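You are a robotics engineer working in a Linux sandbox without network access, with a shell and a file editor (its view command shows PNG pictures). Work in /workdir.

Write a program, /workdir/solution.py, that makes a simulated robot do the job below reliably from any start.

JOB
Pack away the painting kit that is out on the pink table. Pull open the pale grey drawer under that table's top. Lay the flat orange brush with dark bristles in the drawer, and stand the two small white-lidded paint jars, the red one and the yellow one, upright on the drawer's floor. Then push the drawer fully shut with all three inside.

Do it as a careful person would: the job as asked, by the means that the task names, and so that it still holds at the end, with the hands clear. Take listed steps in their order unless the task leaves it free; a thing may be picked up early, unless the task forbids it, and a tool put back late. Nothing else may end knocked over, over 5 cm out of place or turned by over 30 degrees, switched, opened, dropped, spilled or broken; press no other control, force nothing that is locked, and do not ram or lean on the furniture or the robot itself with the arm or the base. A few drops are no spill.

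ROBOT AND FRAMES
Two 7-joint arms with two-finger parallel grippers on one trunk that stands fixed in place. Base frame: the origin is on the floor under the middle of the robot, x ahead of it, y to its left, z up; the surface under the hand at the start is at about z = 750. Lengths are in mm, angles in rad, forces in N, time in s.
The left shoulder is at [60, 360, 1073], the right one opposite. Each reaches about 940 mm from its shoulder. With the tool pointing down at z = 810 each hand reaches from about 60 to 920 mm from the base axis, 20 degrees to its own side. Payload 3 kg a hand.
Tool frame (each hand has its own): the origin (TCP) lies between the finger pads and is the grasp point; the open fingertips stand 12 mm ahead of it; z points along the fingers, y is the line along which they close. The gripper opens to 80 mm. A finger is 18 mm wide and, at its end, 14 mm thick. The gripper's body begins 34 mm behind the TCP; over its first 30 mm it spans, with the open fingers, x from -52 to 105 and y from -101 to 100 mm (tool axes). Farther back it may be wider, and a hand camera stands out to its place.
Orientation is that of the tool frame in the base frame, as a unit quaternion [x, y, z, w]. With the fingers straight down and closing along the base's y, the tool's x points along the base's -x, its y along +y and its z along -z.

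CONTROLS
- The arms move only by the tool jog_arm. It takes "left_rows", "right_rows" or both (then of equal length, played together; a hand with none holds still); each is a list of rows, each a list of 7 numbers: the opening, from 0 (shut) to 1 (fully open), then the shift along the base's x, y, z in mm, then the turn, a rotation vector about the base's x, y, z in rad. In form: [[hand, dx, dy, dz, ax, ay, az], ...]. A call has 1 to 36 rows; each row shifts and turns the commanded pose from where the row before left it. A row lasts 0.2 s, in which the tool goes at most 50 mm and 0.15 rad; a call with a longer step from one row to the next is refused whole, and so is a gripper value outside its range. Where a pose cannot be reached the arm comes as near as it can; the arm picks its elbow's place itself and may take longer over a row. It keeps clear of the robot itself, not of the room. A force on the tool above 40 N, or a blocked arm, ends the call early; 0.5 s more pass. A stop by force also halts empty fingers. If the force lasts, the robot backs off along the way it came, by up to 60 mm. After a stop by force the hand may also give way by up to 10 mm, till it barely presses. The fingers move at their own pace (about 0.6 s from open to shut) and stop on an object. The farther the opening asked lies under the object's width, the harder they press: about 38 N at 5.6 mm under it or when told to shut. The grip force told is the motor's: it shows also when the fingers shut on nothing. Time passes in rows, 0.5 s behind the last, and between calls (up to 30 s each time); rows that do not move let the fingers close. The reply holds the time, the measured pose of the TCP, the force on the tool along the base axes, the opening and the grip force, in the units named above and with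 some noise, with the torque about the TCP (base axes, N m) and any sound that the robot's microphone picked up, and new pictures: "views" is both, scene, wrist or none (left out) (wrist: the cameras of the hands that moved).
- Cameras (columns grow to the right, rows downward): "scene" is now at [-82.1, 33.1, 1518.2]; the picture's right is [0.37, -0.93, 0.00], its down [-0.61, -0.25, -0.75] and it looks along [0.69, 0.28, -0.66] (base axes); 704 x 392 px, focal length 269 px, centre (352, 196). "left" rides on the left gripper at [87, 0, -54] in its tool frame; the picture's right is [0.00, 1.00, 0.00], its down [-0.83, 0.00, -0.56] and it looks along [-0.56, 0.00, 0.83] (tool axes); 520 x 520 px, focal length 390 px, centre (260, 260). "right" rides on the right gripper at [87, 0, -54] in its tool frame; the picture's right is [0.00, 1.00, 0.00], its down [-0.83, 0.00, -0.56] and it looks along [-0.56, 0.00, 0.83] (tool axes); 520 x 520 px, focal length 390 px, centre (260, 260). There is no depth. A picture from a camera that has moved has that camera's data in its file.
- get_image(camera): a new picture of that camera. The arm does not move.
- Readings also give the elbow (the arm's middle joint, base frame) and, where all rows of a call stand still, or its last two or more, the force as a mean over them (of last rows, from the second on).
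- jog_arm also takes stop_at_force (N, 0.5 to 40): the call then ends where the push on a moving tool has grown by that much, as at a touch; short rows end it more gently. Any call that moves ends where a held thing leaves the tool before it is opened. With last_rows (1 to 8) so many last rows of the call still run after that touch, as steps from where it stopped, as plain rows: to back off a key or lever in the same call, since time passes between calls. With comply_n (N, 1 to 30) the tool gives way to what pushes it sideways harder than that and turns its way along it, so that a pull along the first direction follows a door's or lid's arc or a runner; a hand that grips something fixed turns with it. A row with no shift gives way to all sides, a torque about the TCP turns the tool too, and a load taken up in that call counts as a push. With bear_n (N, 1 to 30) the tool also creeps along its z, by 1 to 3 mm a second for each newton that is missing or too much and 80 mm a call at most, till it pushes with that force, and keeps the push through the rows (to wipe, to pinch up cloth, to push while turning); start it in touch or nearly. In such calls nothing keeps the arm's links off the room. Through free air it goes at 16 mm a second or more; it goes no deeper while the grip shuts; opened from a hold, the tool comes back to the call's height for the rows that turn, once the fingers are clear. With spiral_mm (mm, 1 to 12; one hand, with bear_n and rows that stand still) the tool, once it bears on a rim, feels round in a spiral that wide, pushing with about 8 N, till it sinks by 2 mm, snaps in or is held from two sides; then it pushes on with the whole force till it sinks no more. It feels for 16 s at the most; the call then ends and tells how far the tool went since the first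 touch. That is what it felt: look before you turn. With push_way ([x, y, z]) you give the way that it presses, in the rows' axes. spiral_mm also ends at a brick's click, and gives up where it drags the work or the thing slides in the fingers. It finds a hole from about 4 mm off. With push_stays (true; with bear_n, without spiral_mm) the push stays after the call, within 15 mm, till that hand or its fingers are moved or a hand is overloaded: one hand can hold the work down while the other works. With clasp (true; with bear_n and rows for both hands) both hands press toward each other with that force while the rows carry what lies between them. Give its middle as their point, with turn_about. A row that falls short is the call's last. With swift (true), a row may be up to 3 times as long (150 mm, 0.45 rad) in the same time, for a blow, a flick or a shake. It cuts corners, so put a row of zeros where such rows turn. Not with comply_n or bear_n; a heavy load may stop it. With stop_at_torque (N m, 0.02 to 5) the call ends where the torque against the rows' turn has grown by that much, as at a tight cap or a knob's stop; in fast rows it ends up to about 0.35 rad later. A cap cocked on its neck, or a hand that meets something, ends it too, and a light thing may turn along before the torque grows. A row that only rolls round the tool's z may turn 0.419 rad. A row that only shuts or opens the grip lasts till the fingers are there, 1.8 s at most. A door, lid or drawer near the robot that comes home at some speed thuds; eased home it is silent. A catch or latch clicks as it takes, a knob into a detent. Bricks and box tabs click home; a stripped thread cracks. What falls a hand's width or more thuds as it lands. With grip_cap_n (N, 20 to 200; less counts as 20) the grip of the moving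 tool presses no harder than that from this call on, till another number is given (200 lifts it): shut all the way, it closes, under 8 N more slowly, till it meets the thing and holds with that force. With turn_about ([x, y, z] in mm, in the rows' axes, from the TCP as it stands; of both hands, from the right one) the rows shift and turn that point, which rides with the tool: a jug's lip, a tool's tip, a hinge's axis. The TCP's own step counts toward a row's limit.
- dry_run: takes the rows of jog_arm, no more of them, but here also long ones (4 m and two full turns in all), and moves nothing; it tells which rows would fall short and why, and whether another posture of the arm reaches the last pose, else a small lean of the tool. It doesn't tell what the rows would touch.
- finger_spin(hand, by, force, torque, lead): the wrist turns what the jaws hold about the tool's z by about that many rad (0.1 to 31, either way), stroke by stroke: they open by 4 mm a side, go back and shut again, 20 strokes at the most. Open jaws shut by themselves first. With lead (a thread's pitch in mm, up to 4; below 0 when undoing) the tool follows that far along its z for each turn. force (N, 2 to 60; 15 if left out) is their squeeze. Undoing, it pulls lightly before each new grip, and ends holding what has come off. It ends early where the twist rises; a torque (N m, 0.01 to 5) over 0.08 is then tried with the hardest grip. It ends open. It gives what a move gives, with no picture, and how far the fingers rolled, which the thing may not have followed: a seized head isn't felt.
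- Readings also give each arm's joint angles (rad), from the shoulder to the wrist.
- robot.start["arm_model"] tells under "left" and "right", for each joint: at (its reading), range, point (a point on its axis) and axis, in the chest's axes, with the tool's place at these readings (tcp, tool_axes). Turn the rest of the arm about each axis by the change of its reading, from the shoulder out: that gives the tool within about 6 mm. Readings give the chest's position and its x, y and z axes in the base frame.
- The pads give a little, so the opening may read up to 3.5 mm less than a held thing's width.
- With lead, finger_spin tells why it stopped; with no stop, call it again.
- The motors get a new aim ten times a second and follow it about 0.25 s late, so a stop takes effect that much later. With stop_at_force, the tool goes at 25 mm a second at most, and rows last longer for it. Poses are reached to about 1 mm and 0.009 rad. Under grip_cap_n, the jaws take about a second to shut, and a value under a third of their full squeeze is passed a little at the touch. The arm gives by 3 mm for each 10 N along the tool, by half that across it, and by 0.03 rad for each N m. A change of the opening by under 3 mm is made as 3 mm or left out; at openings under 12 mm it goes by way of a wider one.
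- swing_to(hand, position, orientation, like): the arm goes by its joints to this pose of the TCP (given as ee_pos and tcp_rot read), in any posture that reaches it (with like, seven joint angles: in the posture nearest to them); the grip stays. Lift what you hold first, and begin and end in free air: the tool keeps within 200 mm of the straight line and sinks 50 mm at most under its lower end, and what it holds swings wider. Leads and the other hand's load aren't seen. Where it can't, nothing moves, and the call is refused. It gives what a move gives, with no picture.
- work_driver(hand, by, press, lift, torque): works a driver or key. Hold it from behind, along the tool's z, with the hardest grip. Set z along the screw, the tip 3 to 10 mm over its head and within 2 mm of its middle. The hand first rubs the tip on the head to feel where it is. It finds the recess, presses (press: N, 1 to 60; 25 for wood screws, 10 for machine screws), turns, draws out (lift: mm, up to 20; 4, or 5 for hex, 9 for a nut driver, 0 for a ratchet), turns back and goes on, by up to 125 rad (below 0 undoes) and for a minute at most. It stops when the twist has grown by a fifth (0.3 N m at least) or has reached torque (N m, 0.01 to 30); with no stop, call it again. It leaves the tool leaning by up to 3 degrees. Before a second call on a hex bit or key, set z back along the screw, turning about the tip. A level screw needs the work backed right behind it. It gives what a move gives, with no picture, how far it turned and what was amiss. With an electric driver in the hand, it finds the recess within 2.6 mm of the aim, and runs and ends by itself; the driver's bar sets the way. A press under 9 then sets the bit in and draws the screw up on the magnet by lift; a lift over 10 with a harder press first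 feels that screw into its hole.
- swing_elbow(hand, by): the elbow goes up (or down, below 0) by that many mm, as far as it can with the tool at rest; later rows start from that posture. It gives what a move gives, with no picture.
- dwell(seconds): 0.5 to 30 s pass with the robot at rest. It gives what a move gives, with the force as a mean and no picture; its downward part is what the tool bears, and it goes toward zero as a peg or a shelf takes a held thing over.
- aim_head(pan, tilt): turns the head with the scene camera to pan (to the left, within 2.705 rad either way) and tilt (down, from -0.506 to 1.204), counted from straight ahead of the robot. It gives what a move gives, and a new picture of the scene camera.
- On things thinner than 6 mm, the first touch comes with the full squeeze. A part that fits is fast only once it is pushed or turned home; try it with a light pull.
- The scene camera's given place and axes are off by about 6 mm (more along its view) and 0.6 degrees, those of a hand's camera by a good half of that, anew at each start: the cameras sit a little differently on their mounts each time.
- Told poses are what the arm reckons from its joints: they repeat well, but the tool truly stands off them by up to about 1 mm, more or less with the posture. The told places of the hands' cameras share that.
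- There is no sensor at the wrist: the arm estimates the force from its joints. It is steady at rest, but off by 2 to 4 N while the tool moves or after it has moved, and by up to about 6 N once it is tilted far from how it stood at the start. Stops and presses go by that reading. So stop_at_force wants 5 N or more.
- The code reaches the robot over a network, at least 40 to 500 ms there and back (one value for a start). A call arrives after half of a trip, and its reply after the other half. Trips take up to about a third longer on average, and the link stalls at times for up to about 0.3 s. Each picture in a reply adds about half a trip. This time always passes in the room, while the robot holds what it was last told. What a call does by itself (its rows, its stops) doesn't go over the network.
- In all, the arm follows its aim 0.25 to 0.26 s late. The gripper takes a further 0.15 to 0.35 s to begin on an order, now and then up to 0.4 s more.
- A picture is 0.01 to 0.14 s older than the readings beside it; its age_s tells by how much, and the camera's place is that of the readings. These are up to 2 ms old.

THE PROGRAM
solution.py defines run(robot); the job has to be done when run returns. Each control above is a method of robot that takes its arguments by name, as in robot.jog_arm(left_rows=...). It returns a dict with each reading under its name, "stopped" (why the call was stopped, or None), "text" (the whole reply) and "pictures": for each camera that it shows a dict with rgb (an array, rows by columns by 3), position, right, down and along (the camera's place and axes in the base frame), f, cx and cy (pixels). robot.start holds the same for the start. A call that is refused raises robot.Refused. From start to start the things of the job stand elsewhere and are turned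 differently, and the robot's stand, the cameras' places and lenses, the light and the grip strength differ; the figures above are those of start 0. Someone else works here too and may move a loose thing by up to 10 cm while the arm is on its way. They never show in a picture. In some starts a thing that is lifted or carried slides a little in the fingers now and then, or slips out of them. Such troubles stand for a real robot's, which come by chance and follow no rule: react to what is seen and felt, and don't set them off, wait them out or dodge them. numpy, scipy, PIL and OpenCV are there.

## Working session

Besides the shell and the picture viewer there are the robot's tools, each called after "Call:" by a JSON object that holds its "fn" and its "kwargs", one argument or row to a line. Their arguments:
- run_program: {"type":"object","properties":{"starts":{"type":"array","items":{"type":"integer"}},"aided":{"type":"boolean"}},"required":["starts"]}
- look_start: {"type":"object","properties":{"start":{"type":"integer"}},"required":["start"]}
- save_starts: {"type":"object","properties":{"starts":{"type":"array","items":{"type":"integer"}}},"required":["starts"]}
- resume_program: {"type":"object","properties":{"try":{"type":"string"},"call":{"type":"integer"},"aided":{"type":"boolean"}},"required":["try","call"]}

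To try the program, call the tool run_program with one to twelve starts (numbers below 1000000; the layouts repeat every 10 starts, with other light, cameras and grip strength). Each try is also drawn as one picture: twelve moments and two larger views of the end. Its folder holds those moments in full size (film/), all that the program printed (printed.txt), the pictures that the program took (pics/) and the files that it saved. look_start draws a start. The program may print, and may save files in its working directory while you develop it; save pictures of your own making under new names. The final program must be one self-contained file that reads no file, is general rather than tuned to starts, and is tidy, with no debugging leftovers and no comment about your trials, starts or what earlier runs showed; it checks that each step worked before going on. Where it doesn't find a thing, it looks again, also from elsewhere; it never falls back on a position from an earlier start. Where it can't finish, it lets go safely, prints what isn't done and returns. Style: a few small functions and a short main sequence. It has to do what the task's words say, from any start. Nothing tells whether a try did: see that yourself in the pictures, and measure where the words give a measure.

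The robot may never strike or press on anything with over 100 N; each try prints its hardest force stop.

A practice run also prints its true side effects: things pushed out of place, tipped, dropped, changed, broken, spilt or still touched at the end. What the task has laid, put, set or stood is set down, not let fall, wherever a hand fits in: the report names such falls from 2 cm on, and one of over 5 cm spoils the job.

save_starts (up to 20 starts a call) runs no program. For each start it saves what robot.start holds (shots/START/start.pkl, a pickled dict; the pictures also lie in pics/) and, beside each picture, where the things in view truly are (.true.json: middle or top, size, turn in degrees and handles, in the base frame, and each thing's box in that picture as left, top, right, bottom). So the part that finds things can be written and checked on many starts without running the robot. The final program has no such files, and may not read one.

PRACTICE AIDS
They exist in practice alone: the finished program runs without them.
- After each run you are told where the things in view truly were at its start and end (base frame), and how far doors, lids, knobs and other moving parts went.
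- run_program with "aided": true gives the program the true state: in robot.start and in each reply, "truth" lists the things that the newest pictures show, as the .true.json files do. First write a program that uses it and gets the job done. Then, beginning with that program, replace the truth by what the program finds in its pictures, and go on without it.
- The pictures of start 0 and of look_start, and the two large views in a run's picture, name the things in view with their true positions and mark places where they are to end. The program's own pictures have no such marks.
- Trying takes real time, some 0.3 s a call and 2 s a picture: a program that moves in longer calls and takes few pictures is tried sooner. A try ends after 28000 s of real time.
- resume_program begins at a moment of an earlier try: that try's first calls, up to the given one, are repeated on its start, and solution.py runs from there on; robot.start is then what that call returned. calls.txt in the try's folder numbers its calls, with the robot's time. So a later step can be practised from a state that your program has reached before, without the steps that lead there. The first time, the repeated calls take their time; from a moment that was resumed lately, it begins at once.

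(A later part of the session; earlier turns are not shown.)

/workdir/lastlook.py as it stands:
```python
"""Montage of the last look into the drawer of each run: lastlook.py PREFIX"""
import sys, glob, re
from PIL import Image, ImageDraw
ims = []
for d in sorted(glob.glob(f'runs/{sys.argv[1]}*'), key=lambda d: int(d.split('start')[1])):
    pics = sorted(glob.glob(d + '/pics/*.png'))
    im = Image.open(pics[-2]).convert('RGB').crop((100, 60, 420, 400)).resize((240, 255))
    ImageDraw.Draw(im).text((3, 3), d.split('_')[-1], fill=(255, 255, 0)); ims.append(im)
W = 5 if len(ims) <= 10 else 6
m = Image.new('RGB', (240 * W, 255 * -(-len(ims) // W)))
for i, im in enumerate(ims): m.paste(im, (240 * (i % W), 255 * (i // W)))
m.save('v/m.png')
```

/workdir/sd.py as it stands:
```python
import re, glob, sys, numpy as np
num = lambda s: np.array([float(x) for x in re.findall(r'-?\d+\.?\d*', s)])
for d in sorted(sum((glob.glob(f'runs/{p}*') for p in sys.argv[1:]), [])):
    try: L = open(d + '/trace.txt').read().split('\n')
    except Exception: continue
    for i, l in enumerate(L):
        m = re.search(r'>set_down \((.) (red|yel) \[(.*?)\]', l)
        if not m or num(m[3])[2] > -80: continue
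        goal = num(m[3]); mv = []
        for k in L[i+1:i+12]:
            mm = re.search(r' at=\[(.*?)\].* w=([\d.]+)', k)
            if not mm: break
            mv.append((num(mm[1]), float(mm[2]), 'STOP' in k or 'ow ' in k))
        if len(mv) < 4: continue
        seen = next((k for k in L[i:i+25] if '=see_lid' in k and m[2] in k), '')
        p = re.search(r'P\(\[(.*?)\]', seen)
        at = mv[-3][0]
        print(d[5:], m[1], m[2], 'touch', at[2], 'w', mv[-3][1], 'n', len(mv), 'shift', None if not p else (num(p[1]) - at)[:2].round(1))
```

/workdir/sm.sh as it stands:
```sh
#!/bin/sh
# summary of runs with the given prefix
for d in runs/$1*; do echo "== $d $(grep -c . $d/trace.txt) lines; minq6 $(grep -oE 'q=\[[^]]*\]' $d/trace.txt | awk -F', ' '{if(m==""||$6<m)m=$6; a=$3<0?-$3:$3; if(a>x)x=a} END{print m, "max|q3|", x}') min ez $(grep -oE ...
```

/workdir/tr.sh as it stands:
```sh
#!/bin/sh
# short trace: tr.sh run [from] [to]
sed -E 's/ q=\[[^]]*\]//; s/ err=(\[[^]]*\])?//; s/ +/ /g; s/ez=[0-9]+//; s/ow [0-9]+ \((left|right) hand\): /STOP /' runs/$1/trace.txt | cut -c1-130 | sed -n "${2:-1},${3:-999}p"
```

Call:
{"fn": "run_program", "kwargs": {
  "starts": [60,61,62,63,64,65,66,67,68,69]
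}}

```text
start 60: the program ran to its end; ended at 349 s after 154 calls; force stops 0; side effects: none; picture: runs/032_start60/film.png
truly, at the start (base frame, mm): pink table drawer middle [777.0, 137.0, 675.0], slid to 0.0 (shut 0.0, open 210.0); orange flat brush middle [780.0, 10.0, 753.0], turned -63.0 degrees; red paint jar middle [880.0, -120.0, 768.0], turned -90.0 degrees; yellow paint jar middle [860.0, 30.0, 768.0], turned -90.0 degrees; candle tin middle [609.0, 388.0, 763.0], turned -90.0 degrees; steel tweezers middle [668.0, 342.0, 754.0], turned 1.0 degrees; tweezers leaf middle [655.0, 350.0, 755.0], turned to -0.0 degrees (shut 6.0, open 0.0); candle tin middle [622.0, 450.0, 763.0], turned -90.0 degrees; candle tin middle [687.0, 389.0, 763.0], turned -90.0 degrees; candle tin middle [605.0, 511.0, 763.0], turned -90.0 degrees; curled wax shaving middle [703.0, 317.0, 751.0], turned -67.0 degrees; curled wax shaving middle [709.0, 326.0, 751.0], turned -42.0 degrees; curled wax shaving middle [716.0, 317.0, 751.0], turned 55.0 degrees; candle tin middle [689.0, 450.0, 763.0], turned -90.0 degrees; curled wax shaving middle [727.0, 329.0, 751.0], turned -2.0 degrees; candle tin middle [609.0, 572.0, 763.0], turned -90.0 degrees
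truly, at the end (base frame, mm): pink table drawer middle [777.0, 137.0, 675.0], slid to -0.0 (shut 0.0, open 210.0); orange flat brush middle [738.0, 131.0, 667.0], turned -45.0 degrees; red paint jar middle [681.0, 100.0, 682.0], turned -109.0 degrees; yellow paint jar middle [757.0, 173.0, 682.0], turned -69.0 degrees; candle tin middle [605.0, 511.0, 763.0], turned -90.0 degrees; candle tin middle [609.0, 572.0, 763.0], turned -90.0 degrees; candle tin middle [622.0, 450.0, 763.0], turned -90.0 degrees; candle tin middle [609.0, 388.0, 763.0], turned -90.0 degrees; candle tin middle [625.0, 638.0, 763.0], turned -90.0 degrees; candle tin middle [693.0, 511.0, 763.0], turned -90.0 degrees; candle tin middle [689.0, 450.0, 763.0], turned -90.0 degrees; candle tin middle [690.0, 572.0, 763.0], turned -90.0 degrees; tweezers leaf middle [655.0, 350.0, 755.0], turned to -0.0 degrees (shut 6.0, open 0.0); steel tweezers middle [668.0, 342.0, 754.0], turned 1.0 degrees; hot plate dial middle [625.0, 729.0, 778.0], turned to 0.0 degrees (shut 0.0, open 243.0); candle tin middle [687.0, 389.0, 763.0], turned -90.0 degrees
truly, parts that move: pink table drawer slides from 0 (shut) to 210 (open) mm: 0 at the start, 0 to 210 on the way, -0 at the end; tweezers leaf turns from 6 (shut) to 0 (open) degrees: -0 at the start, -0 to -0 on the way, -0 at the end; hot plate dial turns from 0 (shut) to 243 (open) degrees: 0 at the start, 0 to 0 on the way, 0 at the end; clear craft case lid turns from 0 (shut) to 170 (open) degrees: -0 at the start, -0 to -0 on the way, -0 at the end; bright pink case lid turns from 0 (shut) to 170 (open) degrees: 0 at the start, 0 to 0 on the way, 0 at the end; upper organiser drawer slides from 0 (shut) to 62 (open) mm: 0 at the start, 0 to 0 on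 the way, 0 at the end; pale pink case lid turns from 0 (shut) to 170 (open) degrees: 0 at the start, 0 to 0 on the way, 0 at the end; lower organiser drawer slides from 0 (shut) to 62 (open) mm: 0 at the start, 0 to 0 on the way, 0 at the end

start 61: the program ran to its end; ended at 313 s after 154 calls; force stops 0; side effects: none; picture: runs/032_start61/film.png
truly, at the start (base frame, mm): pink table drawer middle [727.0, 187.0, 675.0], slid to 0.0 (shut 0.0, open 210.0); orange flat brush middle [686.0, 143.0, 753.0], turned -126.0 degrees; red paint jar middle [830.0, -70.0, 768.0], turned -90.0 degrees; yellow paint jar middle [810.0, 80.0, 768.0], turned -90.0 degrees; candle tin middle [559.0, 438.0, 763.0], turned -90.0 degrees; candle tin middle [572.0, 500.0, 763.0], turned -90.0 degrees; tweezers leaf middle [605.0, 400.0, 755.0], turned to -0.0 degrees (shut 6.0, open 0.0); steel tweezers middle [618.0, 392.0, 754.0], turned 1.0 degrees; candle tin middle [637.0, 439.0, 763.0], turned -90.0 degrees; candle tin middle [555.0, 561.0, 763.0], turned -90.0 degrees; candle tin middle [639.0, 500.0, 763.0], turned -90.0 degrees; curled wax shaving middle [653.0, 367.0, 751.0], turned -67.0 degrees; curled wax shaving middle [659.0, 376.0, 751.0], turned -42.0 degrees; curled wax shaving middle [666.0, 367.0, 751.0], turned 55.0 degrees; curled wax shaving middle [677.0, 379.0, 751.0], turned -2.0 degrees; candle tin middle [643.0, 561.0, 763.0], turned -90.0 degrees
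truly, at the end (base frame, mm): pink table drawer middle [727.0, 187.0, 675.0], slid to -0.0 (shut 0.0, open 210.0); orange flat brush middle [689.0, 179.0, 667.0], turned -45.0 degrees; red paint jar middle [629.0, 148.0, 682.0], turned -115.0 degrees; yellow paint jar middle [710.0, 221.0, 682.0], turned -68.0 degrees; candle tin middle [555.0, 561.0, 763.0], turned -90.0 degrees; candle tin middle [559.0, 438.0, 763.0], turned -90.0 degrees; candle tin middle [572.0, 500.0, 763.0], turned -90.0 degrees; candle tin middle [559.0, 622.0, 763.0], turned -90.0 degrees; tweezers leaf middle [605.0, 400.0, 755.0], turned to -0.0 degrees (shut 6.0, open 0.0); steel tweezers middle [618.0, 392.0, 754.0], turned 1.0 degrees; candle tin middle [639.0, 500.0, 763.0], turned -90.0 degrees; candle tin middle [637.0, 439.0, 763.0], turned -90.0 degrees; candle tin middle [643.0, 561.0, 763.0], turned -90.0 degrees; candle tin middle [575.0, 688.0, 763.0], turned -90.0 degrees; candle tin middle [640.0, 622.0, 763.0], turned -90.0 degrees; curled wax shaving middle [653.0, 367.0, 751.0], turned -67.0 degrees
truly, parts that move: pink table drawer slides from 0 (shut) to 210 (open) mm: 0 at the start, 0 to 210 on the way, -0 at the end; tweezers leaf turns from 6 (shut) to 0 (open) degrees: -0 at the start, -0 to -0 on the way, -0 at the end; clear craft case lid turns from 0 (shut) to 170 (open) degrees: -0 at the start, -0 to -0 on the way, -0 at the end; upper organiser drawer slides from 0 (shut) to 62 (open) mm: 0 at the start, 0 to 0 on the way, 0 at the end; lower organiser drawer slides from 0 (shut) to 62 (open) mm: 0 at the start, 0 to 0 on the way, 0 at the end; bright pink case lid turns from 0 (shut) to 170 (open) degrees: 0 at the start, 0 to 0 on the way, 0 at the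 end; pale pink case lid turns from 0 (shut) to 170 (open) degrees: 0 at the start, 0 to 0 on the way, 0 at the end

start 62: the program ran to its end; ended at 208 s after 107 calls; force stops 1, the hardest at 40 N; side effects: none; picture: runs/032_start62/film.png
truly, at the start (base frame, mm): pink table drawer middle [682.0, -346.0, 675.0], slid to 0.0 (shut 0.0, open 210.0); orange flat brush middle [439.0, -494.0, 753.0], turned -165.0 degrees; red paint jar middle [573.0, -601.0, 768.0], turned -135.0 degrees; yellow paint jar middle [665.0, -481.0, 768.0], turned -135.0 degrees; red paint jar lid middle [573.0, -601.0, 784.0], turned -135.0 degrees; boxed eraser middle [460.0, -686.0, 762.0], turned -135.0 degrees; yellow paint jar lid middle [665.0, -481.0, 784.0], turned -135.0 degrees; candle tin middle [740.0, -50.0, 763.0], turned -135.0 degrees; steel tweezers middle [750.0, -124.0, 754.0], turned -44.0 degrees; tweezers leaf middle [746.0, -109.0, 755.0], turned to -0.0 degrees (shut 6.0, open 0.0); candle tin middle [793.0, -15.0, 763.0], turned -135.0 degrees; candle tin middle [796.0, -105.0, 763.0], turned -135.0 degrees
truly, at the end (base frame, mm): pink table drawer middle [682.0, -346.0, 675.0], slid to -0.0 (shut 0.0, open 210.0); boxed eraser middle [460.0, -686.0, 762.0], turned -135.0 degrees; toy frog middle [640.0, -777.0, 814.0], turned -149.0 degrees; toy mouse middle [680.0, -745.0, 803.0], turned -149.0 degrees; toy duck middle [706.0, -723.0, 792.0], turned -143.0 degrees; pink bauble middle [767.0, -583.0, 785.0], turned -135.0 degrees
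truly, parts that move: pink table drawer slides from 0 (shut) to 210 (open) mm: 0 at the start, 0 to 210 on the way, -0 at the end; tweezers leaf turns from 6 (shut) to 0 (open) degrees: -0 at the start, -0 to -0 on the way, -0 at the end; bright pink case lid turns from 0 (shut) to 170 (open) degrees: 0 at the start, 0 to 0 on the way, 0 at the end; clear craft case lid turns from 0 (shut) to 170 (open) degrees: -0 at the start, -0 to -0 on the way, -0 at the end; pale pink case lid turns from 0 (shut) to 170 (open) degrees: 0 at the start, 0 to 0 on the way, 0 at the end; lower organiser drawer slides from 0 (shut) to 62 (open) mm: 0 at the start, 0 to 0 on the way, 0 at the end

start 63: the program ran to its end; ended at 253 s after 132 calls; force stops 0; side effects: none; picture: runs/032_start63/film.png
truly, at the start (base frame, mm): pink table drawer middle [727.0, 237.0, 675.0], slid to 0.0 (shut 0.0, open 210.0); orange flat brush middle [616.0, 7.0, 753.0], turned -117.0 degrees; red paint jar middle [830.0, -20.0, 768.0], turned -90.0 degrees; yellow paint jar middle [810.0, 130.0, 768.0], turned -90.0 degrees; candle tin middle [559.0, 488.0, 763.0], turned -90.0 degrees; steel tweezers middle [618.0, 442.0, 754.0], turned 1.0 degrees; tweezers leaf middle [605.0, 450.0, 755.0], turned to -0.0 degrees (shut 6.0, open 0.0); curled wax shaving middle [653.0, 417.0, 751.0], turned -67.0 degrees; curled wax shaving middle [659.0, 426.0, 751.0], turned -42.0 degrees; candle tin middle [637.0, 489.0, 763.0], turned -90.0 degrees; candle tin middle [572.0, 550.0, 763.0], turned -90.0 degrees; curled wax shaving middle [677.0, 429.0, 751.0], turned -2.0 degrees; red paint jar lid middle [830.0, -20.0, 784.0], turned -90.0 degrees; curled wax shaving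 middle [678.0, 465.0, 751.0], turned 53.0 degrees; boxed eraser middle [810.0, -160.0, 762.0], turned -90.0 degrees; candle tin middle [639.0, 550.0, 763.0], turned -90.0 degrees
truly, at the end (base frame, mm): pink table drawer middle [727.0, 237.0, 675.0], slid to -0.0 (shut 0.0, open 210.0); orange flat brush middle [676.0, 228.0, 667.0], turned -134.0 degrees; red paint jar middle [630.0, 271.0, 682.0], turned -116.0 degrees; yellow paint jar middle [708.0, 199.0, 682.0], turned -73.0 degrees; candle tin middle [559.0, 488.0, 763.0], turned -90.0 degrees; candle tin middle [572.0, 550.0, 763.0], turned -90.0 degrees; candle tin middle [555.0, 611.0, 763.0], turned -90.0 degrees; tweezers leaf middle [605.0, 450.0, 755.0], turned to -0.0 degrees (shut 6.0, open 0.0); steel tweezers middle [618.0, 442.0, 754.0], turned 1.0 degrees; candle tin middle [559.0, 672.0, 763.0], turned -90.0 degrees; candle tin middle [637.0, 489.0, 763.0], turned -90.0 degrees; candle tin middle [639.0, 550.0, 763.0], turned -90.0 degrees; candle tin middle [643.0, 611.0, 763.0], turned -90.0 degrees; curled wax shaving middle [653.0, 417.0, 751.0], turned -67.0 degrees; curled wax shaving middle [659.0, 426.0, 751.0], turned -42.0 degrees; candle tin middle [640.0, 672.0, 763.0], turned -90.0 degrees
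truly, parts that move: pink table drawer slides from 0 (shut) to 210 (open) mm: 0 at the start, 0 to 210 on the way, -0 at the end; tweezers leaf turns from 6 (shut) to 0 (open) degrees: -0 at the start, -0 to -0 on the way, -0 at the end; clear craft case lid turns from 0 (shut) to 170 (open) degrees: -0 at the start, -0 to -0 on the way, -0 at the end; bright pink case lid turns from 0 (shut) to 170 (open) degrees: 0 at the start, 0 to 0 on the way, 0 at the end; pale pink case lid turns from 0 (shut) to 170 (open) degrees: 0 at the start, 0 to 0 on the way, 0 at the end

start 64: the program ran to its end; ended at 285 s after 162 calls; force stops 0; side effects: none; picture: runs/032_start64/film.png
truly, at the start (base frame, mm): pink table drawer middle [727.0, 187.0, 675.0], slid to 0.0 (shut 0.0, open 210.0); orange flat brush middle [649.0, -229.0, 753.0], turned -42.0 degrees; red paint jar middle [830.0, -70.0, 768.0], turned -90.0 degrees; yellow paint jar middle [810.0, 80.0, 768.0], turned -90.0 degrees; red paint jar lid middle [830.0, -70.0, 784.0], turned -90.0 degrees; boxed eraser middle [810.0, -210.0, 762.0], turned -90.0 degrees; yellow paint jar lid middle [810.0, 80.0, 784.0], turned -90.0 degrees; steel tweezers middle [618.0, 392.0, 754.0], turned 1.0 degrees; tweezers leaf middle [605.0, 401.0, 755.0], turned to -0.0 degrees (shut 6.0, open 0.0); candle tin middle [559.0, 438.0, 763.0], turned -90.0 degrees; curled wax shaving middle [653.0, 367.0, 751.0], turned -67.0 degrees; curled wax shaving middle [659.0, 377.0, 751.0], turned -42.0 degrees; curled wax shaving middle [677.0, 379.0, 751.0], turned -2.0 degrees; candle tin middle [637.0, 439.0, 763.0], turned -90.0 degrees; toy frog middle [1002.0, -147.0, 814.0], turned -104.0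 degrees; curled wax shaving middle [678.0, 415.0, 751.0], turned 53.0 degrees
truly, at the end (base frame, mm): pink table drawer middle [727.0, 187.0, 675.0], slid to -0.0 (shut 0.0, open 210.0); orange flat brush middle [723.0, 223.0, 667.0], turned 45.0 degrees; red paint jar middle [630.0, 221.0, 682.0], turned -116.0 degrees; yellow paint jar middle [707.0, 149.0, 682.0], turned -72.0 degrees; candle tin middle [555.0, 561.0, 763.0], turned -90.0 degrees; candle tin middle [559.0, 438.0, 763.0], turned -90.0 degrees; candle tin middle [572.0, 500.0, 763.0], turned -90.0 degrees; candle tin middle [559.0, 622.0, 763.0], turned -90.0 degrees; tweezers leaf middle [605.0, 401.0, 755.0], turned to -0.0 degrees (shut 6.0, open 0.0); steel tweezers middle [618.0, 392.0, 754.0], turned 1.0 degrees; candle tin middle [639.0, 500.0, 763.0], turned -90.0 degrees; candle tin middle [637.0, 439.0, 763.0], turned -90.0 degrees; candle tin middle [642.0, 561.0, 763.0], turned -90.0 degrees; candle tin middle [575.0, 688.0, 763.0], turned -90.0 degrees; candle tin middle [640.0, 622.0, 763.0], turned -90.0 degrees; curled wax shaving middle [653.0, 367.0, 751.0], turned -67.0 degrees
truly, parts that move: pink table drawer slides from 0 (shut) to 210 (open) mm: 0 at the start, 0 to 210 on the way, -0 at the end; tweezers leaf turns from 6 (shut) to 0 (open) degrees: -0 at the start, -0 to -0 on the way, -0 at the end; clear craft case lid turns from 0 (shut) to 170 (open) degrees: -0 at the start, -0 to -0 on the way, -0 at the end; bright pink case lid turns from 0 (shut) to 170 (open) degrees: 0 at the start, 0 to 0 on the way, 0 at the end; pale pink case lid turns from 0 (shut) to 170 (open) degrees: 0 at the start, 0 to 0 on the way, 0 at the end; upper organiser drawer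 slides from 0 (shut) to 62 (open) mm: 0 at the start, 0 to 0 on the way, 0 at the end; lower organiser drawer slides from 0 (shut) to 62 (open) mm: 0 at the start, 0 to 0 on the way, 0 at the end
Setback: stopped in row 7 (right hand): the held thing left the tool; the commanded pose is now the measured one

start 65: the program ran to its end; ended at 286 s after 154 calls; force stops 0; side effects: none; picture: runs/032_start65/film.png
truly, at the start (base frame, mm): pink table drawer middle [727.0, 187.0, 675.0], slid to 0.0 (shut 0.0, open 210.0); orange flat brush middle [681.0, -179.0, 753.0], turned 77.0 degrees; red paint jar middle [830.0, -70.0, 768.0], turned -90.0 degrees; yellow paint jar middle [810.0, 80.0, 768.0], turned -90.0 degrees; steel tweezers middle [618.0, 392.0, 754.0], turned 1.0 degrees; curled wax shaving middle [653.0, 367.0, 751.0], turned -67.0 degrees; tweezers leaf middle [605.0, 401.0, 755.0], turned to -0.0 degrees (shut 6.0, open 0.0); curled wax shaving middle [666.0, 367.0, 751.0], turned 55.0 degrees; curled wax shaving middle [659.0, 377.0, 751.0], turned -42.0 degrees; curled wax shaving middle [679.0, 368.0, 751.0], turned 81.0 degrees; curled wax shaving middle [677.0, 379.0, 751.0], turned -2.0 degrees; curled wax shaving middle [688.0, 368.0, 751.0], turned 105.0 degrees; candle tin middle [559.0, 438.0, 763.0], turned -90.0 degrees; curled wax shaving middle [705.0, 367.0, 751.0], turned 0.0 degrees; candle tin middle [637.0, 439.0, 763.0], turned -90.0 degrees; curled wax shaving middle [719.0, 366.0, 751.0], turned 38.0 degrees
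truly, at the end (base frame, mm): pink table drawer middle [727.0, 187.0, 675.0], slid to -0.0 (shut 0.0, open 210.0); orange flat brush middle [692.0, 195.0, 667.0], turned 45.0 degrees; red paint jar middle [630.0, 220.0, 682.0], turned -112.0 degrees; yellow paint jar middle [709.0, 149.0, 682.0], turned -74.0 degrees; candle tin middle [555.0, 561.0, 763.0], turned -90.0 degrees; candle tin middle [559.0, 438.0, 763.0], turned -90.0 degrees; candle tin middle [572.0, 500.0, 763.0], turned -90.0 degrees; candle tin middle [559.0, 622.0, 763.0], turned -90.0 degrees; tweezers leaf middle [605.0, 401.0, 755.0], turned to -0.0 degrees (shut 6.0, open 0.0); steel tweezers middle [618.0, 392.0, 754.0], turned 1.0 degrees; candle tin middle [639.0, 500.0, 763.0], turned -90.0 degrees; candle tin middle [637.0, 439.0, 763.0], turned -90.0 degrees; candle tin middle [642.0, 561.0, 763.0], turned -90.0 degrees; candle tin middle [575.0, 688.0, 763.0], turned -90.0 degrees; candle tin middle [640.0, 622.0, 763.0], turned -90.0 degrees; curled wax shaving middle [653.0, 367.0, 751.0], turned -67.0 degrees
truly, parts that move: pink table drawer slides from 0 (shut) to 210 (open) mm: 0 at the start, 0 to 210 on the way, -0 at the end; tweezers leaf turns from 6 (shut) to 0 (open) degrees: -0 at the start, -0 to -0 on the way, -0 at the end; clear craft case lid turns from 0 (shut) to 170 (open) degrees: -0 at the start, -0 to -0 on the way, -0 at the end; bright pink case lid turns from 0 (shut) to 170 (open) degrees: 0 at the start, 0 to 0 on the way, 0 at the end; pale pink case lid turns from 0 (shut) to 170 (open) degrees: 0 at the start, 0 to 0 on the way, 0 at the end; upper organiser drawer slides from 0 (shut) to 62 (open) mm: 0 at the start, 0 to 0 on the way, 0 at the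 end; lower organiser drawer slides from 0 (shut) to 62 (open) mm: 0 at the start, 0 to 0 on the way, 0 at the end

start 66: the program ran to its end; ended at 221 s after 107 calls; force stops 0; side effects: none; picture: runs/032_start66/film.png
truly, at the start (base frame, mm): pink table drawer middle [646.0, -382.0, 675.0], slid to 0.0 (shut 0.0, open 210.0); orange flat brush middle [699.0, -484.0, 753.0], turned 123.0 degrees; red paint jar middle [537.0, -636.0, 768.0], turned -135.0 degrees; yellow paint jar middle [629.0, -516.0, 768.0], turned -135.0 degrees; candle tin middle [705.0, -86.0, 763.0], turned -135.0 degrees; steel tweezers middle [714.0, -160.0, 754.0], turned -44.0 degrees; tweezers leaf middle [711.0, -144.0, 755.0], turned to -0.0 degrees (shut 6.0, open 0.0); red paint jar lid middle [537.0, -636.0, 784.0], turned -135.0 degrees; yellow paint jar lid middle [629.0, -516.0, 784.0], turned -135.0 degrees; candle tin middle [758.0, -51.0, 763.0], turned -135.0 degrees; candle tin middle [761.0, -140.0, 763.0], turned -135.0 degrees; curled wax shaving middle [721.0, -202.0, 751.0], turned -112.0 degrees; candle tin middle [789.0, 4.0, 763.0], turned -135.0 degrees; curled wax shaving middle [732.0, -200.0, 751.0], turned -87.0 degrees; curled wax shaving middle [731.0, -211.0, 751.0], turned 10.0 degrees; candle tin middle [805.0, -98.0, 763.0], turned -135.0 degrees
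truly, at the end (base frame, mm): pink table drawer middle [646.0, -382.0, 675.0], slid to -0.0 (shut 0.0, open 210.0); boxed eraser middle [424.0, -721.0, 762.0], turned -135.0 degrees; toy frog middle [605.0, -812.0, 814.0], turned -149.0 degrees; pink bauble middle [732.0, -619.0, 785.0], turned -135.0 degrees; toy crab middle [689.0, -723.0, 797.0], turned -143.0 degrees; toy mouse middle [645.0, -781.0, 803.0], turned -149.0 degrees; toy duck middle [670.0, -758.0, 792.0], turned -143.0 degrees
truly, parts that move: pink table drawer slides from 0 (shut) to 210 (open) mm: 0 at the start, 0 to 210 on the way, -0 at the end; tweezers leaf turns from 6 (shut) to 0 (open) degrees: -0 at the start, -0 to -0 on the way, -0 at the end; clear craft case lid turns from 0 (shut) to 170 (open) degrees: -0 at the start, -0 to -0 on the way, -0 at the end; pale pink case lid turns from 0 (shut) to 170 (open) degrees: 0 at the start, 0 to 0 on the way, 0 at the end; bright pink case lid turns from 0 (shut) to 170 (open) degrees: 0 at the start, 0 to 0 on the way, 0 at the end; upper organiser drawer slides from 0 (shut) to 62 (open) mm: 0 at the start, 0 to 0 on the way, 0 at the end; lower organiser drawer slides from 0 (shut) to 62 (open) mm: 0 at the start, 0 to 0 on the way, 0 at the end

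start 67: the program ran to its end; ended at 269 s after 152 calls; force stops 0; side effects: none; picture: runs/032_start67/film.png
truly, at the start (base frame, mm): pink table drawer middle [727.0, 137.0, 675.0], slid to 0.0 (shut 0.0, open 210.0); orange flat brush middle [698.0, -50.0, 753.0], turned -27.0 degrees; red paint jar middle [830.0, -120.0, 768.0], turned -90.0 degrees; yellow paint jar middle [810.0, 30.0, 768.0], turned -90.0 degrees; candle tin middle [559.0, 388.0, 763.0], turned -90.0 degrees; candle tin middle [637.0, 389.0, 763.0], turned -90.0 degrees; tweezers leaf middle [605.0, 350.0, 755.0], turned to -0.0 degrees (shut 6.0, open 0.0); candle tin middle [572.0, 450.0, 763.0], turned -90.0 degrees; steel tweezers middle [618.0, 342.0, 754.0], turned 1.0 degrees; candle tin middle [639.0, 450.0, 763.0], turned -90.0 degrees; curled wax shaving middle [659.0, 326.0, 751.0], turned -42.0 degrees; curled wax shaving middle [653.0, 317.0, 751.0], turned -67.0 degrees; curled wax shaving middle [678.0, 365.0, 751.0], turned 53.0 degrees; candle tin middle [555.0, 511.0, 763.0], turned -90.0 degrees; curled wax shaving middle [666.0, 317.0, 751.0], turned 55.0 degrees; curled wax shaving middle [687.0, 381.0, 751.0], turned 26.0 degrees
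truly, at the end (base frame, mm): pink table drawer middle [727.0, 137.0, 675.0], slid to -0.0 (shut 0.0, open 210.0); orange flat brush middle [689.0, 141.0, 667.0], turned 45.0 degrees; red paint jar middle [630.0, 171.0, 682.0], turned -112.0 degrees; yellow paint jar middle [709.0, 99.0, 682.0], turned -61.0 degrees; candle tin middle [555.0, 511.0, 763.0], turned -90.0 degrees; candle tin middle [559.0, 572.0, 763.0], turned -90.0 degrees; candle tin middle [572.0, 450.0, 763.0], turned -90.0 degrees; candle tin middle [559.0, 388.0, 763.0], turned -90.0 degrees; candle tin middle [575.0, 638.0, 763.0], turned -90.0 degrees; candle tin middle [643.0, 511.0, 763.0], turned -90.0 degrees; candle tin middle [639.0, 450.0, 763.0], turned -90.0 degrees; candle tin middle [640.0, 572.0, 763.0], turned -90.0 degrees; tweezers leaf middle [605.0, 350.0, 755.0], turned to -0.0 degrees (shut 6.0, open 0.0); candle tin middle [637.0, 389.0, 763.0], turned -90.0 degrees; steel tweezers middle [618.0, 342.0, 754.0], turned 1.0 degrees; candle tin middle [637.0, 633.0, 763.0], turned -90.0 degrees
truly, parts that move: pink table drawer slides from 0 (shut) to 210 (open) mm: 0 at the start, 0 to 210 on the way, -0 at the end; tweezers leaf turns from 6 (shut) to 0 (open) degrees: -0 at the start, -0 to -0 on the way, -0 at the end; hot plate dial turns from 0 (shut) to 243 (open) degrees: 0 at the start, 0 to 0 on the way, 0 at the end; clear craft case lid turns from 0 (shut) to 170 (open) degrees: -0 at the start, -0 to -0 on the way, -0 at the end; bright pink case lid turns from 0 (shut) to 170 (open) degrees: 0 at the start, 0 to 0 on the way, 0 at the end; pale pink case lid turns from 0 (shut) to 170 (open) degrees: 0 at the start, 0 to 0 on the way, 0 at the end; upper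 organiser drawer slides from 0 (shut) to 62 (open) mm: 0 at the start, 0 to 0 on the way, 0 at the end

start 68: the program ran to its end; ended at 292 s after 169 calls; force stops 0; side effects: none; picture: runs/032_start68/film.png
truly, at the start (base frame, mm): pink table drawer middle [777.0, 137.0, 675.0], slid to 0.0 (shut 0.0, open 210.0); orange flat brush middle [763.0, -32.0, 753.0], turned 85.0 degrees; red paint jar middle [880.0, -120.0, 768.0], turned -90.0 degrees; yellow paint jar middle [860.0, 30.0, 768.0], turned -90.0 degrees; candle tin middle [609.0, 388.0, 763.0], turned -90.0 degrees; steel tweezers middle [668.0, 342.0, 754.0], turned 1.0 degrees; tweezers leaf middle [655.0, 350.0, 755.0], turned to -0.0 degrees (shut 6.0, open 0.0); candle tin middle [622.0, 450.0, 763.0], turned -90.0 degrees; candle tin middle [687.0, 389.0, 763.0], turned -90.0 degrees; curled wax shaving middle [703.0, 317.0, 751.0], turned -67.0 degrees; curled wax shaving middle [709.0, 326.0, 751.0], turned -42.0 degrees; candle tin middle [605.0, 511.0, 763.0], turned -90.0 degrees; curled wax shaving middle [727.0, 329.0, 751.0], turned -2.0 degrees; candle tin middle [689.0, 450.0, 763.0], turned -90.0 degrees; curled wax shaving middle [728.0, 365.0, 751.0], turned 53.0 degrees; red paint jar lid middle [880.0, -120.0, 784.0], turned -90.0 degrees
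truly, at the end (base frame, mm): pink table drawer middle [777.0, 137.0, 675.0], slid to -0.0 (shut 0.0, open 210.0); orange flat brush middle [727.0, 140.0, 667.0], turned 135.0 degrees; red paint jar middle [680.0, 99.0, 682.0], turned -110.0 degrees; yellow paint jar middle [757.0, 170.0, 682.0], turned -69.0 degrees; candle tin middle [605.0, 511.0, 763.0], turned -90.0 degrees; candle tin middle [609.0, 572.0, 763.0], turned -90.0 degrees; candle tin middle [622.0, 450.0, 763.0], turned -90.0 degrees; candle tin middle [609.0, 388.0, 763.0], turned -90.0 degrees; candle tin middle [625.0, 638.0, 763.0], turned -90.0 degrees; candle tin middle [693.0, 511.0, 763.0], turned -90.0 degrees; candle tin middle [689.0, 450.0, 763.0], turned -90.0 degrees; candle tin middle [690.0, 572.0, 763.0], turned -90.0 degrees; tweezers leaf middle [655.0, 350.0, 755.0], turned to -0.0 degrees (shut 6.0, open 0.0); steel tweezers middle [668.0, 342.0, 754.0], turned 1.0 degrees; candle tin middle [687.0, 389.0, 763.0], turned -90.0 degrees; hot plate dial middle [625.0, 729.0, 778.0], turned to 0.0 degrees (shut 0.0, open 243.0)
truly, parts that move: pink table drawer slides from 0 (shut) to 210 (open) mm: 0 at the start, 0 to 210 on the way, -0 at the end; tweezers leaf turns from 6 (shut) to 0 (open) degrees: -0 at the start, -0 to -0 on the way, -0 at the end; hot plate dial turns from 0 (shut) to 243 (open) degrees: 0 at the start, 0 to 0 on the way, 0 at the end; clear craft case lid turns from 0 (shut) to 170 (open) degrees: -0 at the start, -0 to -0 on the way, -0 at the end; bright pink case lid turns from 0 (shut) to 170 (open) degrees: 0 at the start, 0 to 0 on the way, 0 at the end; upper organiser drawer slides from 0 (shut) to 62 (open) mm: 0 at the start, 0 to 0 on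 the way, 0 at the end; pale pink case lid turns from 0 (shut) to 170 (open) degrees: 0 at the start, 0 to 0 on the way, 0 at the end; lower organiser drawer slides from 0 (shut) to 62 (open) mm: 0 at the start, 0 to 0 on the way, 0 at the end
Setback: the orange brush is not in the hand

start 69: the program ran to its end; ended at 256 s after 127 calls; force stops 0; side effects: none; picture: runs/032_start69/film.png
truly, at the start (base frame, mm): pink table drawer middle [727.0, 87.0, 675.0], slid to 0.0 (shut 0.0, open 210.0); orange flat brush middle [637.0, 72.0, 753.0], turned 146.0 degrees; red paint jar middle [830.0, -170.0, 768.0], turned -90.0 degrees; yellow paint jar middle [810.0, -20.0, 768.0], turned -90.0 degrees; steel tweezers middle [618.0, 292.0, 754.0], turned 1.0 degrees; tweezers leaf middle [605.0, 301.0, 755.0], turned to -0.0 degrees (shut 6.0, open 0.0); candle tin middle [559.0, 338.0, 763.0], turned -90.0 degrees; candle tin middle [637.0, 339.0, 763.0], turned -90.0 degrees; curled wax shaving middle [653.0, 267.0, 751.0], turned -67.0 degrees; curled wax shaving middle [659.0, 277.0, 751.0], turned -42.0 degrees; curled wax shaving middle [666.0, 267.0, 751.0], turned 55.0 degrees; curled wax shaving middle [679.0, 268.0, 751.0], turned 81.0 degrees; curled wax shaving middle [677.0, 279.0, 751.0], turned -2.0 degrees; curled wax shaving middle [688.0, 268.0, 751.0], turned 105.0 degrees; curled wax shaving middle [678.0, 315.0, 751.0], turned 53.0 degrees; curled wax shaving middle [674.0, 327.0, 751.0], turned 78.0 degrees
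truly, at the end (base frame, mm): pink table drawer middle [727.0, 87.0, 675.0], slid to -0.0 (shut 0.0, open 210.0); orange flat brush middle [687.0, 92.0, 667.0], turned 45.0 degrees; yellow paint jar middle [708.0, 51.0, 682.0], turned -115.0 degrees; candle tin middle [555.0, 461.0, 763.0], turned -90.0 degrees; candle tin middle [559.0, 522.0, 763.0], turned -90.0 degrees; candle tin middle [575.0, 588.0, 763.0], turned -90.0 degrees; candle tin middle [572.0, 400.0, 763.0], turned -90.0 degrees; candle tin middle [559.0, 338.0, 763.0], turned -90.0 degrees; hot plate dial middle [575.0, 679.0, 778.0], turned to 0.0 degrees (shut 0.0, open 243.0); candle tin middle [640.0, 522.0, 763.0], turned -90.0 degrees; candle tin middle [642.0, 461.0, 763.0], turned -90.0 degrees; candle tin middle [637.0, 583.0, 763.0], turned -90.0 degrees; candle tin middle [639.0, 400.0, 763.0], turned -90.0 degrees; steel melting pot middle [619.0, 729.0, 850.0], turned -97.0 degrees; candle tin middle [637.0, 339.0, 763.0], turned -90.0 degrees; tweezers leaf middle [605.0, 301.0, 755.0], turned to -0.0 degrees (shut 6.0, open 0.0)
truly, parts that move: pink table drawer slides from 0 (shut) to 210 (open) mm: 0 at the start, 0 to 210 on the way, -0 at the end; tweezers leaf turns from 6 (shut) to 0 (open) degrees: -0 at the start, -0 to -0 on the way, -0 at the end; hot plate dial turns from 0 (shut) to 243 (open) degrees: 0 at the start, 0 to 0 on the way, 0 at the end; clear craft case lid turns from 0 (shut) to 170 (open) degrees: -0 at the start, -0 to -0 on the way, -0 at the end; bright pink case lid turns from 0 (shut) to 170 (open) degrees: 0 at the start, 0 to 0 on the way, 0 at the end; pale pink case lid turns from 0 (shut) to 170 (open) degrees: 0 at the start, 0 to 0 on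 the way, 0 at the end; lower organiser drawer slides from 0 (shut) to 62 (open) mm: 0 at the start, 0 to 0 on the way, 0 at the end
```

```bash
cd /workdir && ./sm.sh 032; python3 sd.py 032; python3 lastlook.py 032; grep -n "40 N\|above\|exceed" runs/032_start62/trace.txt runs/023_start42/trace.txt | cut -c1-260; ./tr.sh 032_start62 50 80;  ./tr.sh 032_start64 50 125
```

```text
== runs/032_start60 253 lines; minq6 0.0 max|q3| 0.74 min ez 998
105: >set_aside (R red P([ 262.7 -260.3 0. ] None))
175: >set_aside (L yel P([ 237.5 -105. 0. ] None))
{ora:P([-98.9 -0.9 -87. ] -0.78) red:P([-150. -37. -87.] None) yel:P([-73.5 36. -87. ] None)}) None
1.45 75.27 209.69 1.25 
== runs/032_start61 253 lines; minq6 0.06 max|q3| 0.81 min ez 998
105: >set_aside (R red P([ 257. -252.9 0. ] None))
175: >set_aside (L yel P([ 237.7 -105.2 0. ] None))
{ora:P([-100.5 0.4 -87. ] -0.78) red:P([-154. -36.5 -87. ] None) yel:P([-73. 37. -87.] None)}) None
1.24 78.07 210.00 1.35 
== runs/032_start62 178 lines; minq6 -0.04 max|q3| 1.12 min ez 1016
{ora:P([-99.7 -0.3 -87. ] -2.35) red:P([-151.5 37. -87. ] None) yel:P([-73. -35.5 -87. ] None)}) None
0.96 77.00 209.61 0.98 
== runs/032_start63 217 lines; minq6 0.09 max|q3| 0.82 min ez 958
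98: >set_aside (R red P([ 259.1 -254.7 0. ] None))
{ora:P([-99.4 -0.6 -87. ] -2.34) red:P([-152. 36. -87.] None) yel:P([-73.5 -35.5 -87. ] None)}) None
1.61 74.72 209.67 1.52 
== runs/032_start64 269 lines; minq6 0.13 max|q3| 0.8 min ez 996
86: !set_down stopped in row 7 (right hand): the held thing left the tool; the commanded pose is now the measured one
87: !stow stopped in row 7 (right hand): the held thing left the tool; the commanded pose is now the measured one
88:!pack stopped in row 7 (right hand): the held thing left the tool; the commanded pose is now the measured one
118: >set_aside (R red P([ 256.7 -251.8 0. ] None))
191: >set_aside (L yel P([ 238.3 -101.9 0. ] None))
{ora:P([-66.8 29.8 -87. ] 0.8) red:P([-153. 34.5 -87. ] None) yel:P([-75. -37.5 -87. ] None)}) None
1.51 76.43 209.59 0.91 
== runs/032_start65 252 lines; minq6 0.13 max|q3| 0.79 min ez 993
101: >set_aside (R red P([ 258. -253. 0.] None))
174: >set_aside (L yel P([ 238.8 -103.4 0. ] None))
{ora:P([-93.8 2.8 -87. ] 0.79) red:P([-150.5 35. -87. ] None) yel:P([-70.5 -37. -87. ] None)}) None
1.43 75.17 210.00 1.23 
== runs/032_start66 178 lines; minq6 -0.16 max|q3| 1.19 min ez 1058
{ora:P([-98.9 -1.1 -87. ] -2.36) red:P([-150. 36.5 -87. ] None) yel:P([-72.5 -36.5 -87. ] None)}) None
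1.50 75.21 209.37 1.35 
== runs/032_start67 249 lines; minq6 0.08 max|q3| 0.85 min ez 1022
98: >set_aside (R red P([ 259.7 -254.9 0. ] None))
171: >set_aside (L yel P([ 240.8 -103.1 0. ] None))
{ora:P([-98.1 0.2 -87. ] 0.79) red:P([-151.5 36. -87. ] None) yel:P([-72. -36.5 -87. ] None)}) None
1.52 76.22 209.59 1.18 
== runs/032_start68 283 lines; minq6 -0.01 max|q3| 0.74 min ez 998
79: !pick_up the orange brush is not in the hand
80: !stow the orange brush is not in the hand
81:!pack the orange brush is not in the hand
135: >set_aside (R red P([ 258.5 -256.8 0. ] None))
205: >set_aside (L yel P([ 238.8 -106.4 0. ] None))
{ora:P([-98.6 -1.6 -87. ] 2.35) red:P([-151. -36.5 -87. ] None) yel:P([-73.5 35. -87. ] None)}) None
0.59 76.19 209.25 1.13 
== runs/032_start69 210 lines; minq6 -0.04 max|q3| 0.88 min ez 1046
134: >set_aside (R yel P([ 237.1 -106.3 0. ] None))
{ora:P([-100.8 1.8 -87. ] 0.78) red:P([-152.5 36.5 -87. ] None) yel:P([-74.5 -34. -87. ] None)}) None
1.41 76.54 209.23 1.28 
032_start60 R red touch -65.1 w 34.0 n 7 shift [0.8 0.2]
032_start60 L yel touch -65.6 w 37.8 n 7 shift [1.1 0.1]
032_start61 R red touch -65.1 w 34.5 n 7 shift [-0.5 -0.7]
032_start61 L yel touch -65.0 w 38.1 n 7 shift [0.5 1.2]
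032_start62 R red touch -64.6 w 33.8 n 7 shift [0.7 0.8]
032_start62 R yel touch -65.5 w 39.0 n 7 shift [1.1 0.4]
032_start63 R red touch -65.1 w 35.0 n 7 shift [0.6 0.6]
032_start63 L yel touch -65.3 w 37.8 n 7 shift [-0.1  0.3]
032_start64 R red touch -64.8 w 34.9 n 7 shift [-0.6  1.5]
032_start64 L yel touch -65.5 w 37.7 n 7 shift [-0.3 -1.1]
032_start65 R red touch -65.5 w 34.5 n 7 shift [1.  0.7]
032_start65 L yel touch -65.8 w 38.0 n 7 shift [ 4.  -0.8]
032_start66 R red touch -65.0 w 34.1 n 7 shift [ 1.9 -0.2]
032_start66 R yel touch -66.0 w 38.9 n 7 shift [ 1.6 -0.4]
032_start67 R red touch -65.9 w 34.0 n 7 shift [1.1 1.3]
032_start67 L yel touch -65.8 w 38.9 n 7 shift [1.4 0.2]
032_start68 R red touch -66.0 w 33.9 n 7 shift [0.6 0.3]
032_start68 L yel touch -65.5 w 38.1 n 7 shift [ 1.  -0.4]
032_start69 R red touch -65.1 w 34.1 n 7 shift [-1.1  0.6]
032_start69 R yel touch -65.6 w 38.6 n 7 shift [-0.4  1.1]
 =drawer_out (R 210 150 80) 209.61
 t=65.9 r SWING at=[-140.5 0.1 130.3] w=0.0  
 pic 6
 =see_rims (.) -6.50
>pack (. ora {})
 >search (. ora {})
 t=68.3 r SWING at=[ -60.2 -130.1 234.8] w=0.0  
 pic 7
 =see (. ora) P([ 91. -267.7 0. ] -2.09)
 =search P([ 91. -267.7 0. ] -2.09)
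 pic 8
 =see_lid (. red ~[ 263.3 -255.6 0. ]) P([ 260.8 -255.6 0. ] None)
 =see_lid (. yel ~[ 241.7 -102.5 0. ]) P([ 241.2 -104.5 0. ] None)
 >stow (R ora P([ 91. -267.7 0. ] -2.09) (1.05 [ 0. -0. 0.]) {})
 >pick_up (R ora P([ 91. -267.7 0. ] -2.09) 1.05 [ 0. -0. 0.])
 t=73.3 r SWING at=[ 91. -267.9 212. ] w=0.0  
 t=74.7 r at=[ 91.4 -267.8 122.1] F=[0.8, -1.0, 0.5] w=46.3  
 pic 9
 =see (. ora) P([ 90.6 -268.7 0. ] -2.08)
 =track (. ora P([ 91. -267.7 0. ] -2.09)) P([ 90.6 -268.7 0. ] -2.08)
 t=76.5 r at=[ 90.1 -268.4 56.8] F=[1.1, 0.3, 0.9] w=46.3  
 pic 10
 =see (. ora) P([ 91.1 -267.7 0. ] -2.09)
 =track (. ora P([ 90.6 -268.7 0. ] -2.08)) P([ 91.1 -267.7 0. ] -2.09)
 t=79.2 r at=[ 90.7 -268.1 21.4] F=[1.6, 0.3, 1.9] w=46.3  
 t=81.8 r at=[ 91.7 -267.4 12.4] F=[0.4, 0.6, 0.0] w=46.3  STOP the force on the tool passed its limit at 40 
 t=82.8 r at=[ 91.6 -267.2 13.4] F=[0.0, 0.7, -0.7] w=46.3  
 t=84.7 r at=[ 91.6 -267.2 13.3] F=[-0.1, 0.7, -0.7] w=18.7  
 t=86.1 r at=[ 92.2 -266.6 66.2] F=[1.2, -0.7, -0.3] w=18.7  
 t=89.1 r at=[ 35. -60.4 66. ] F=[0.9, -1.5, 0.7] w=18.7  
 >set_down (R ora [-100 0 -87])
 =drawer_out (R 210 150 80) 209.59
 t=57.8 r SWING at=[-139.8 0.2 130. ] w=0.0  
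 pic 6
 =see_rims (.) -8.50
>pack (. ora {})
 >search (. ora {})
 t=59.5 r SWING at=[ -59.9 -130.1 235.1] w=0.0  
 pic 7
 =see (. ora) None
 t=61.5 r SWING at=[ -59.7 -129.8 235.2] w=0.0  
 pic 8
 =see (. ora) P([ 71. -402.9 0. ] -0.73)
 =search P([ 71. -402.9 0. ] -0.73)
 pic 9
 =see_lid (. red ~[ 262.5 -252.3 0. ]) P([ 259.5 -252.3 0. ] None)
 =see_lid (. yel ~[ 240.9 -100.6 0. ]) P([ 240.4 -102.1 0. ] None)
 >stow (R ora P([ 71. -402.9 0. ] -0.73) (-0.73 [ 0. -0. 0.]) {})
 >pick_up (R ora P([ 71. -402.9 0. ] -0.73) -0.73 [ 0. -0. 0.])
 t=64.3 r SWING at=[ 71.2 -403. 211.9] w=0.0  
 t=65.5 r at=[ 71.1 -402.8 122.5] F=[-0.4, 1.1, 2.2] w=45.7  
 pic 10
 =see (. ora) P([ 74.7 -406.9 0. ] -0.72)
 =track (. ora P([ 71. -402.9 0. ] -0.73)) P([ 74.7 -406.9 0. ] -0.72)
 t=66.8 r at=[ 74.9 -407. 55.9] F=[-2.2, 0.0, 2.7] w=45.7  
 pic 11
 =see (. ora) P([ 74.5 -406.5 0. ] -0.72)
 =track (. ora P([ 74.7 -406.9 0. ] -0.72)) P([ 74.5 -406.5 0. ] -0.72)
 t=69.1 r at=[ 73.8 -406. 22.6] F=[-0.3, -0.6, 1.2] w=45.7  
 t=72.1 r at=[ 74.7 -407.3 12.3] F=[-0.4, 1.1, 0.4] w=45.7  STOP the force on the tool changed by as much as 
 t=72.9 r at=[ 74.6 -407.3 13.2] F=[0.5, 2.4, -0.4] w=45.7  
 t=74.2 r at=[ 74.6 -407.3 13.2] F=[0.5, 2.5, -0.2] w=18.9  
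 t=75.6 r at=[ 74.1 -407.6 65.6] F=[0.5, 0.1, 0.8] w=18.9  
 t=79.8 r at=[ 35.4 -59.7 65.7] F=[-0.5, 1.4, 0.1] w=16.4  
 >set_down (R ora [-100 0 -87])
 t=82.1 r at=[-100. -1.4 66.7] F=[-0.6, 1.0, 1.4] w=16.4  
 t=88.0 r at=[-100.1 1.2 -59.6] F=[0.7, 0.1, -0.3] w=0.0  STOP the held thing left the tool; the commanded 
 !set_down stopped in rSTOP the held thing left the tool; the commanded pose is now the measured one
 !stow stopped in rSTOP the held thing left the tool; the commanded pose is now the measured one
!pack stopped in rSTOP the held thing left the tool; the commanded pose is now the measured one
t=88.9 r at=[-100. 1.1 -59.5] F=[0.7, 0.1, -0.4] w=0.0  
t=90.5 r at=[-100.2 0.3 100.1] F=[-0.6, -0.4, 0.9] w=0.0  
>pack (. ora {})
 >search (. ora {})
 t=92.5 r SWING at=[ -60.5 -129.7 235.5] w=0.0  
 pic 12
 =see (. ora) None
 t=94.5 r SWING at=[ -60.4 -129.9 235.3] w=0.0  
 pic 13
 =see (. ora) None
 t=97.2 r SWING at=[ -60.3 -130.2 235.2] w=0.0  
 pic 14
 =see (. ora) None
 t=99.3 r SWING at=[-140.4 0.2 129.6] w=0.0  
 pic 15
 =see (. ora) P([-66. 32. -87.] 0.78)
 =search P([-66. 32. -87.] 0.78)
 pic 16
=pack P([-66. 32. -87.] 0.78)
 t=100.8 r SWING at=[-140.1 0.1 129.9] w=0.0  
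 pic 17
=take_stock (. {ora:P([-66. 32. -87.] 0.78)}) None
>pack (. red {ora:P([-66. 32. -87.] 0.78)})
 >search (. red {ora:P([-66. 32. -87.] 0.78)})
 t=102.5 r SWING at=[ -60. -129.7 234.9] w=0.0  
 pic 18
 =see_lid (. red ~[ 259.7 -251.8 0. ]) P([ 256.7 -251.8 0. ] None)
 =see (. red) P([ 256.7 -251.8 0. ] None)
 =search P([ 256.7 -251.8 0. ] None)
 >set_aside (R red P([ 256.7 -251.8 0. ] None))
 t=103.7 r SWING at=[ -60.3 -130.1 234.8] w=0.0  
 pic 19
 =find_room (R [ 256.7 -251.8 0. ]) [ 145. -225. 0.]
 >pick_up (R red P([ 256.7 -251.8 0. ] None) 3.51 [ 0.1 -0.3 0. ])
 t=110.5 r SWING at=[ 201.9 -273.2 210.4] w=0.0  
 t=111.8 r at=[ 226.4 -263.5 125.1] F=[0.9, 0.9, 2.7] w=61.8  
 pic 20
```

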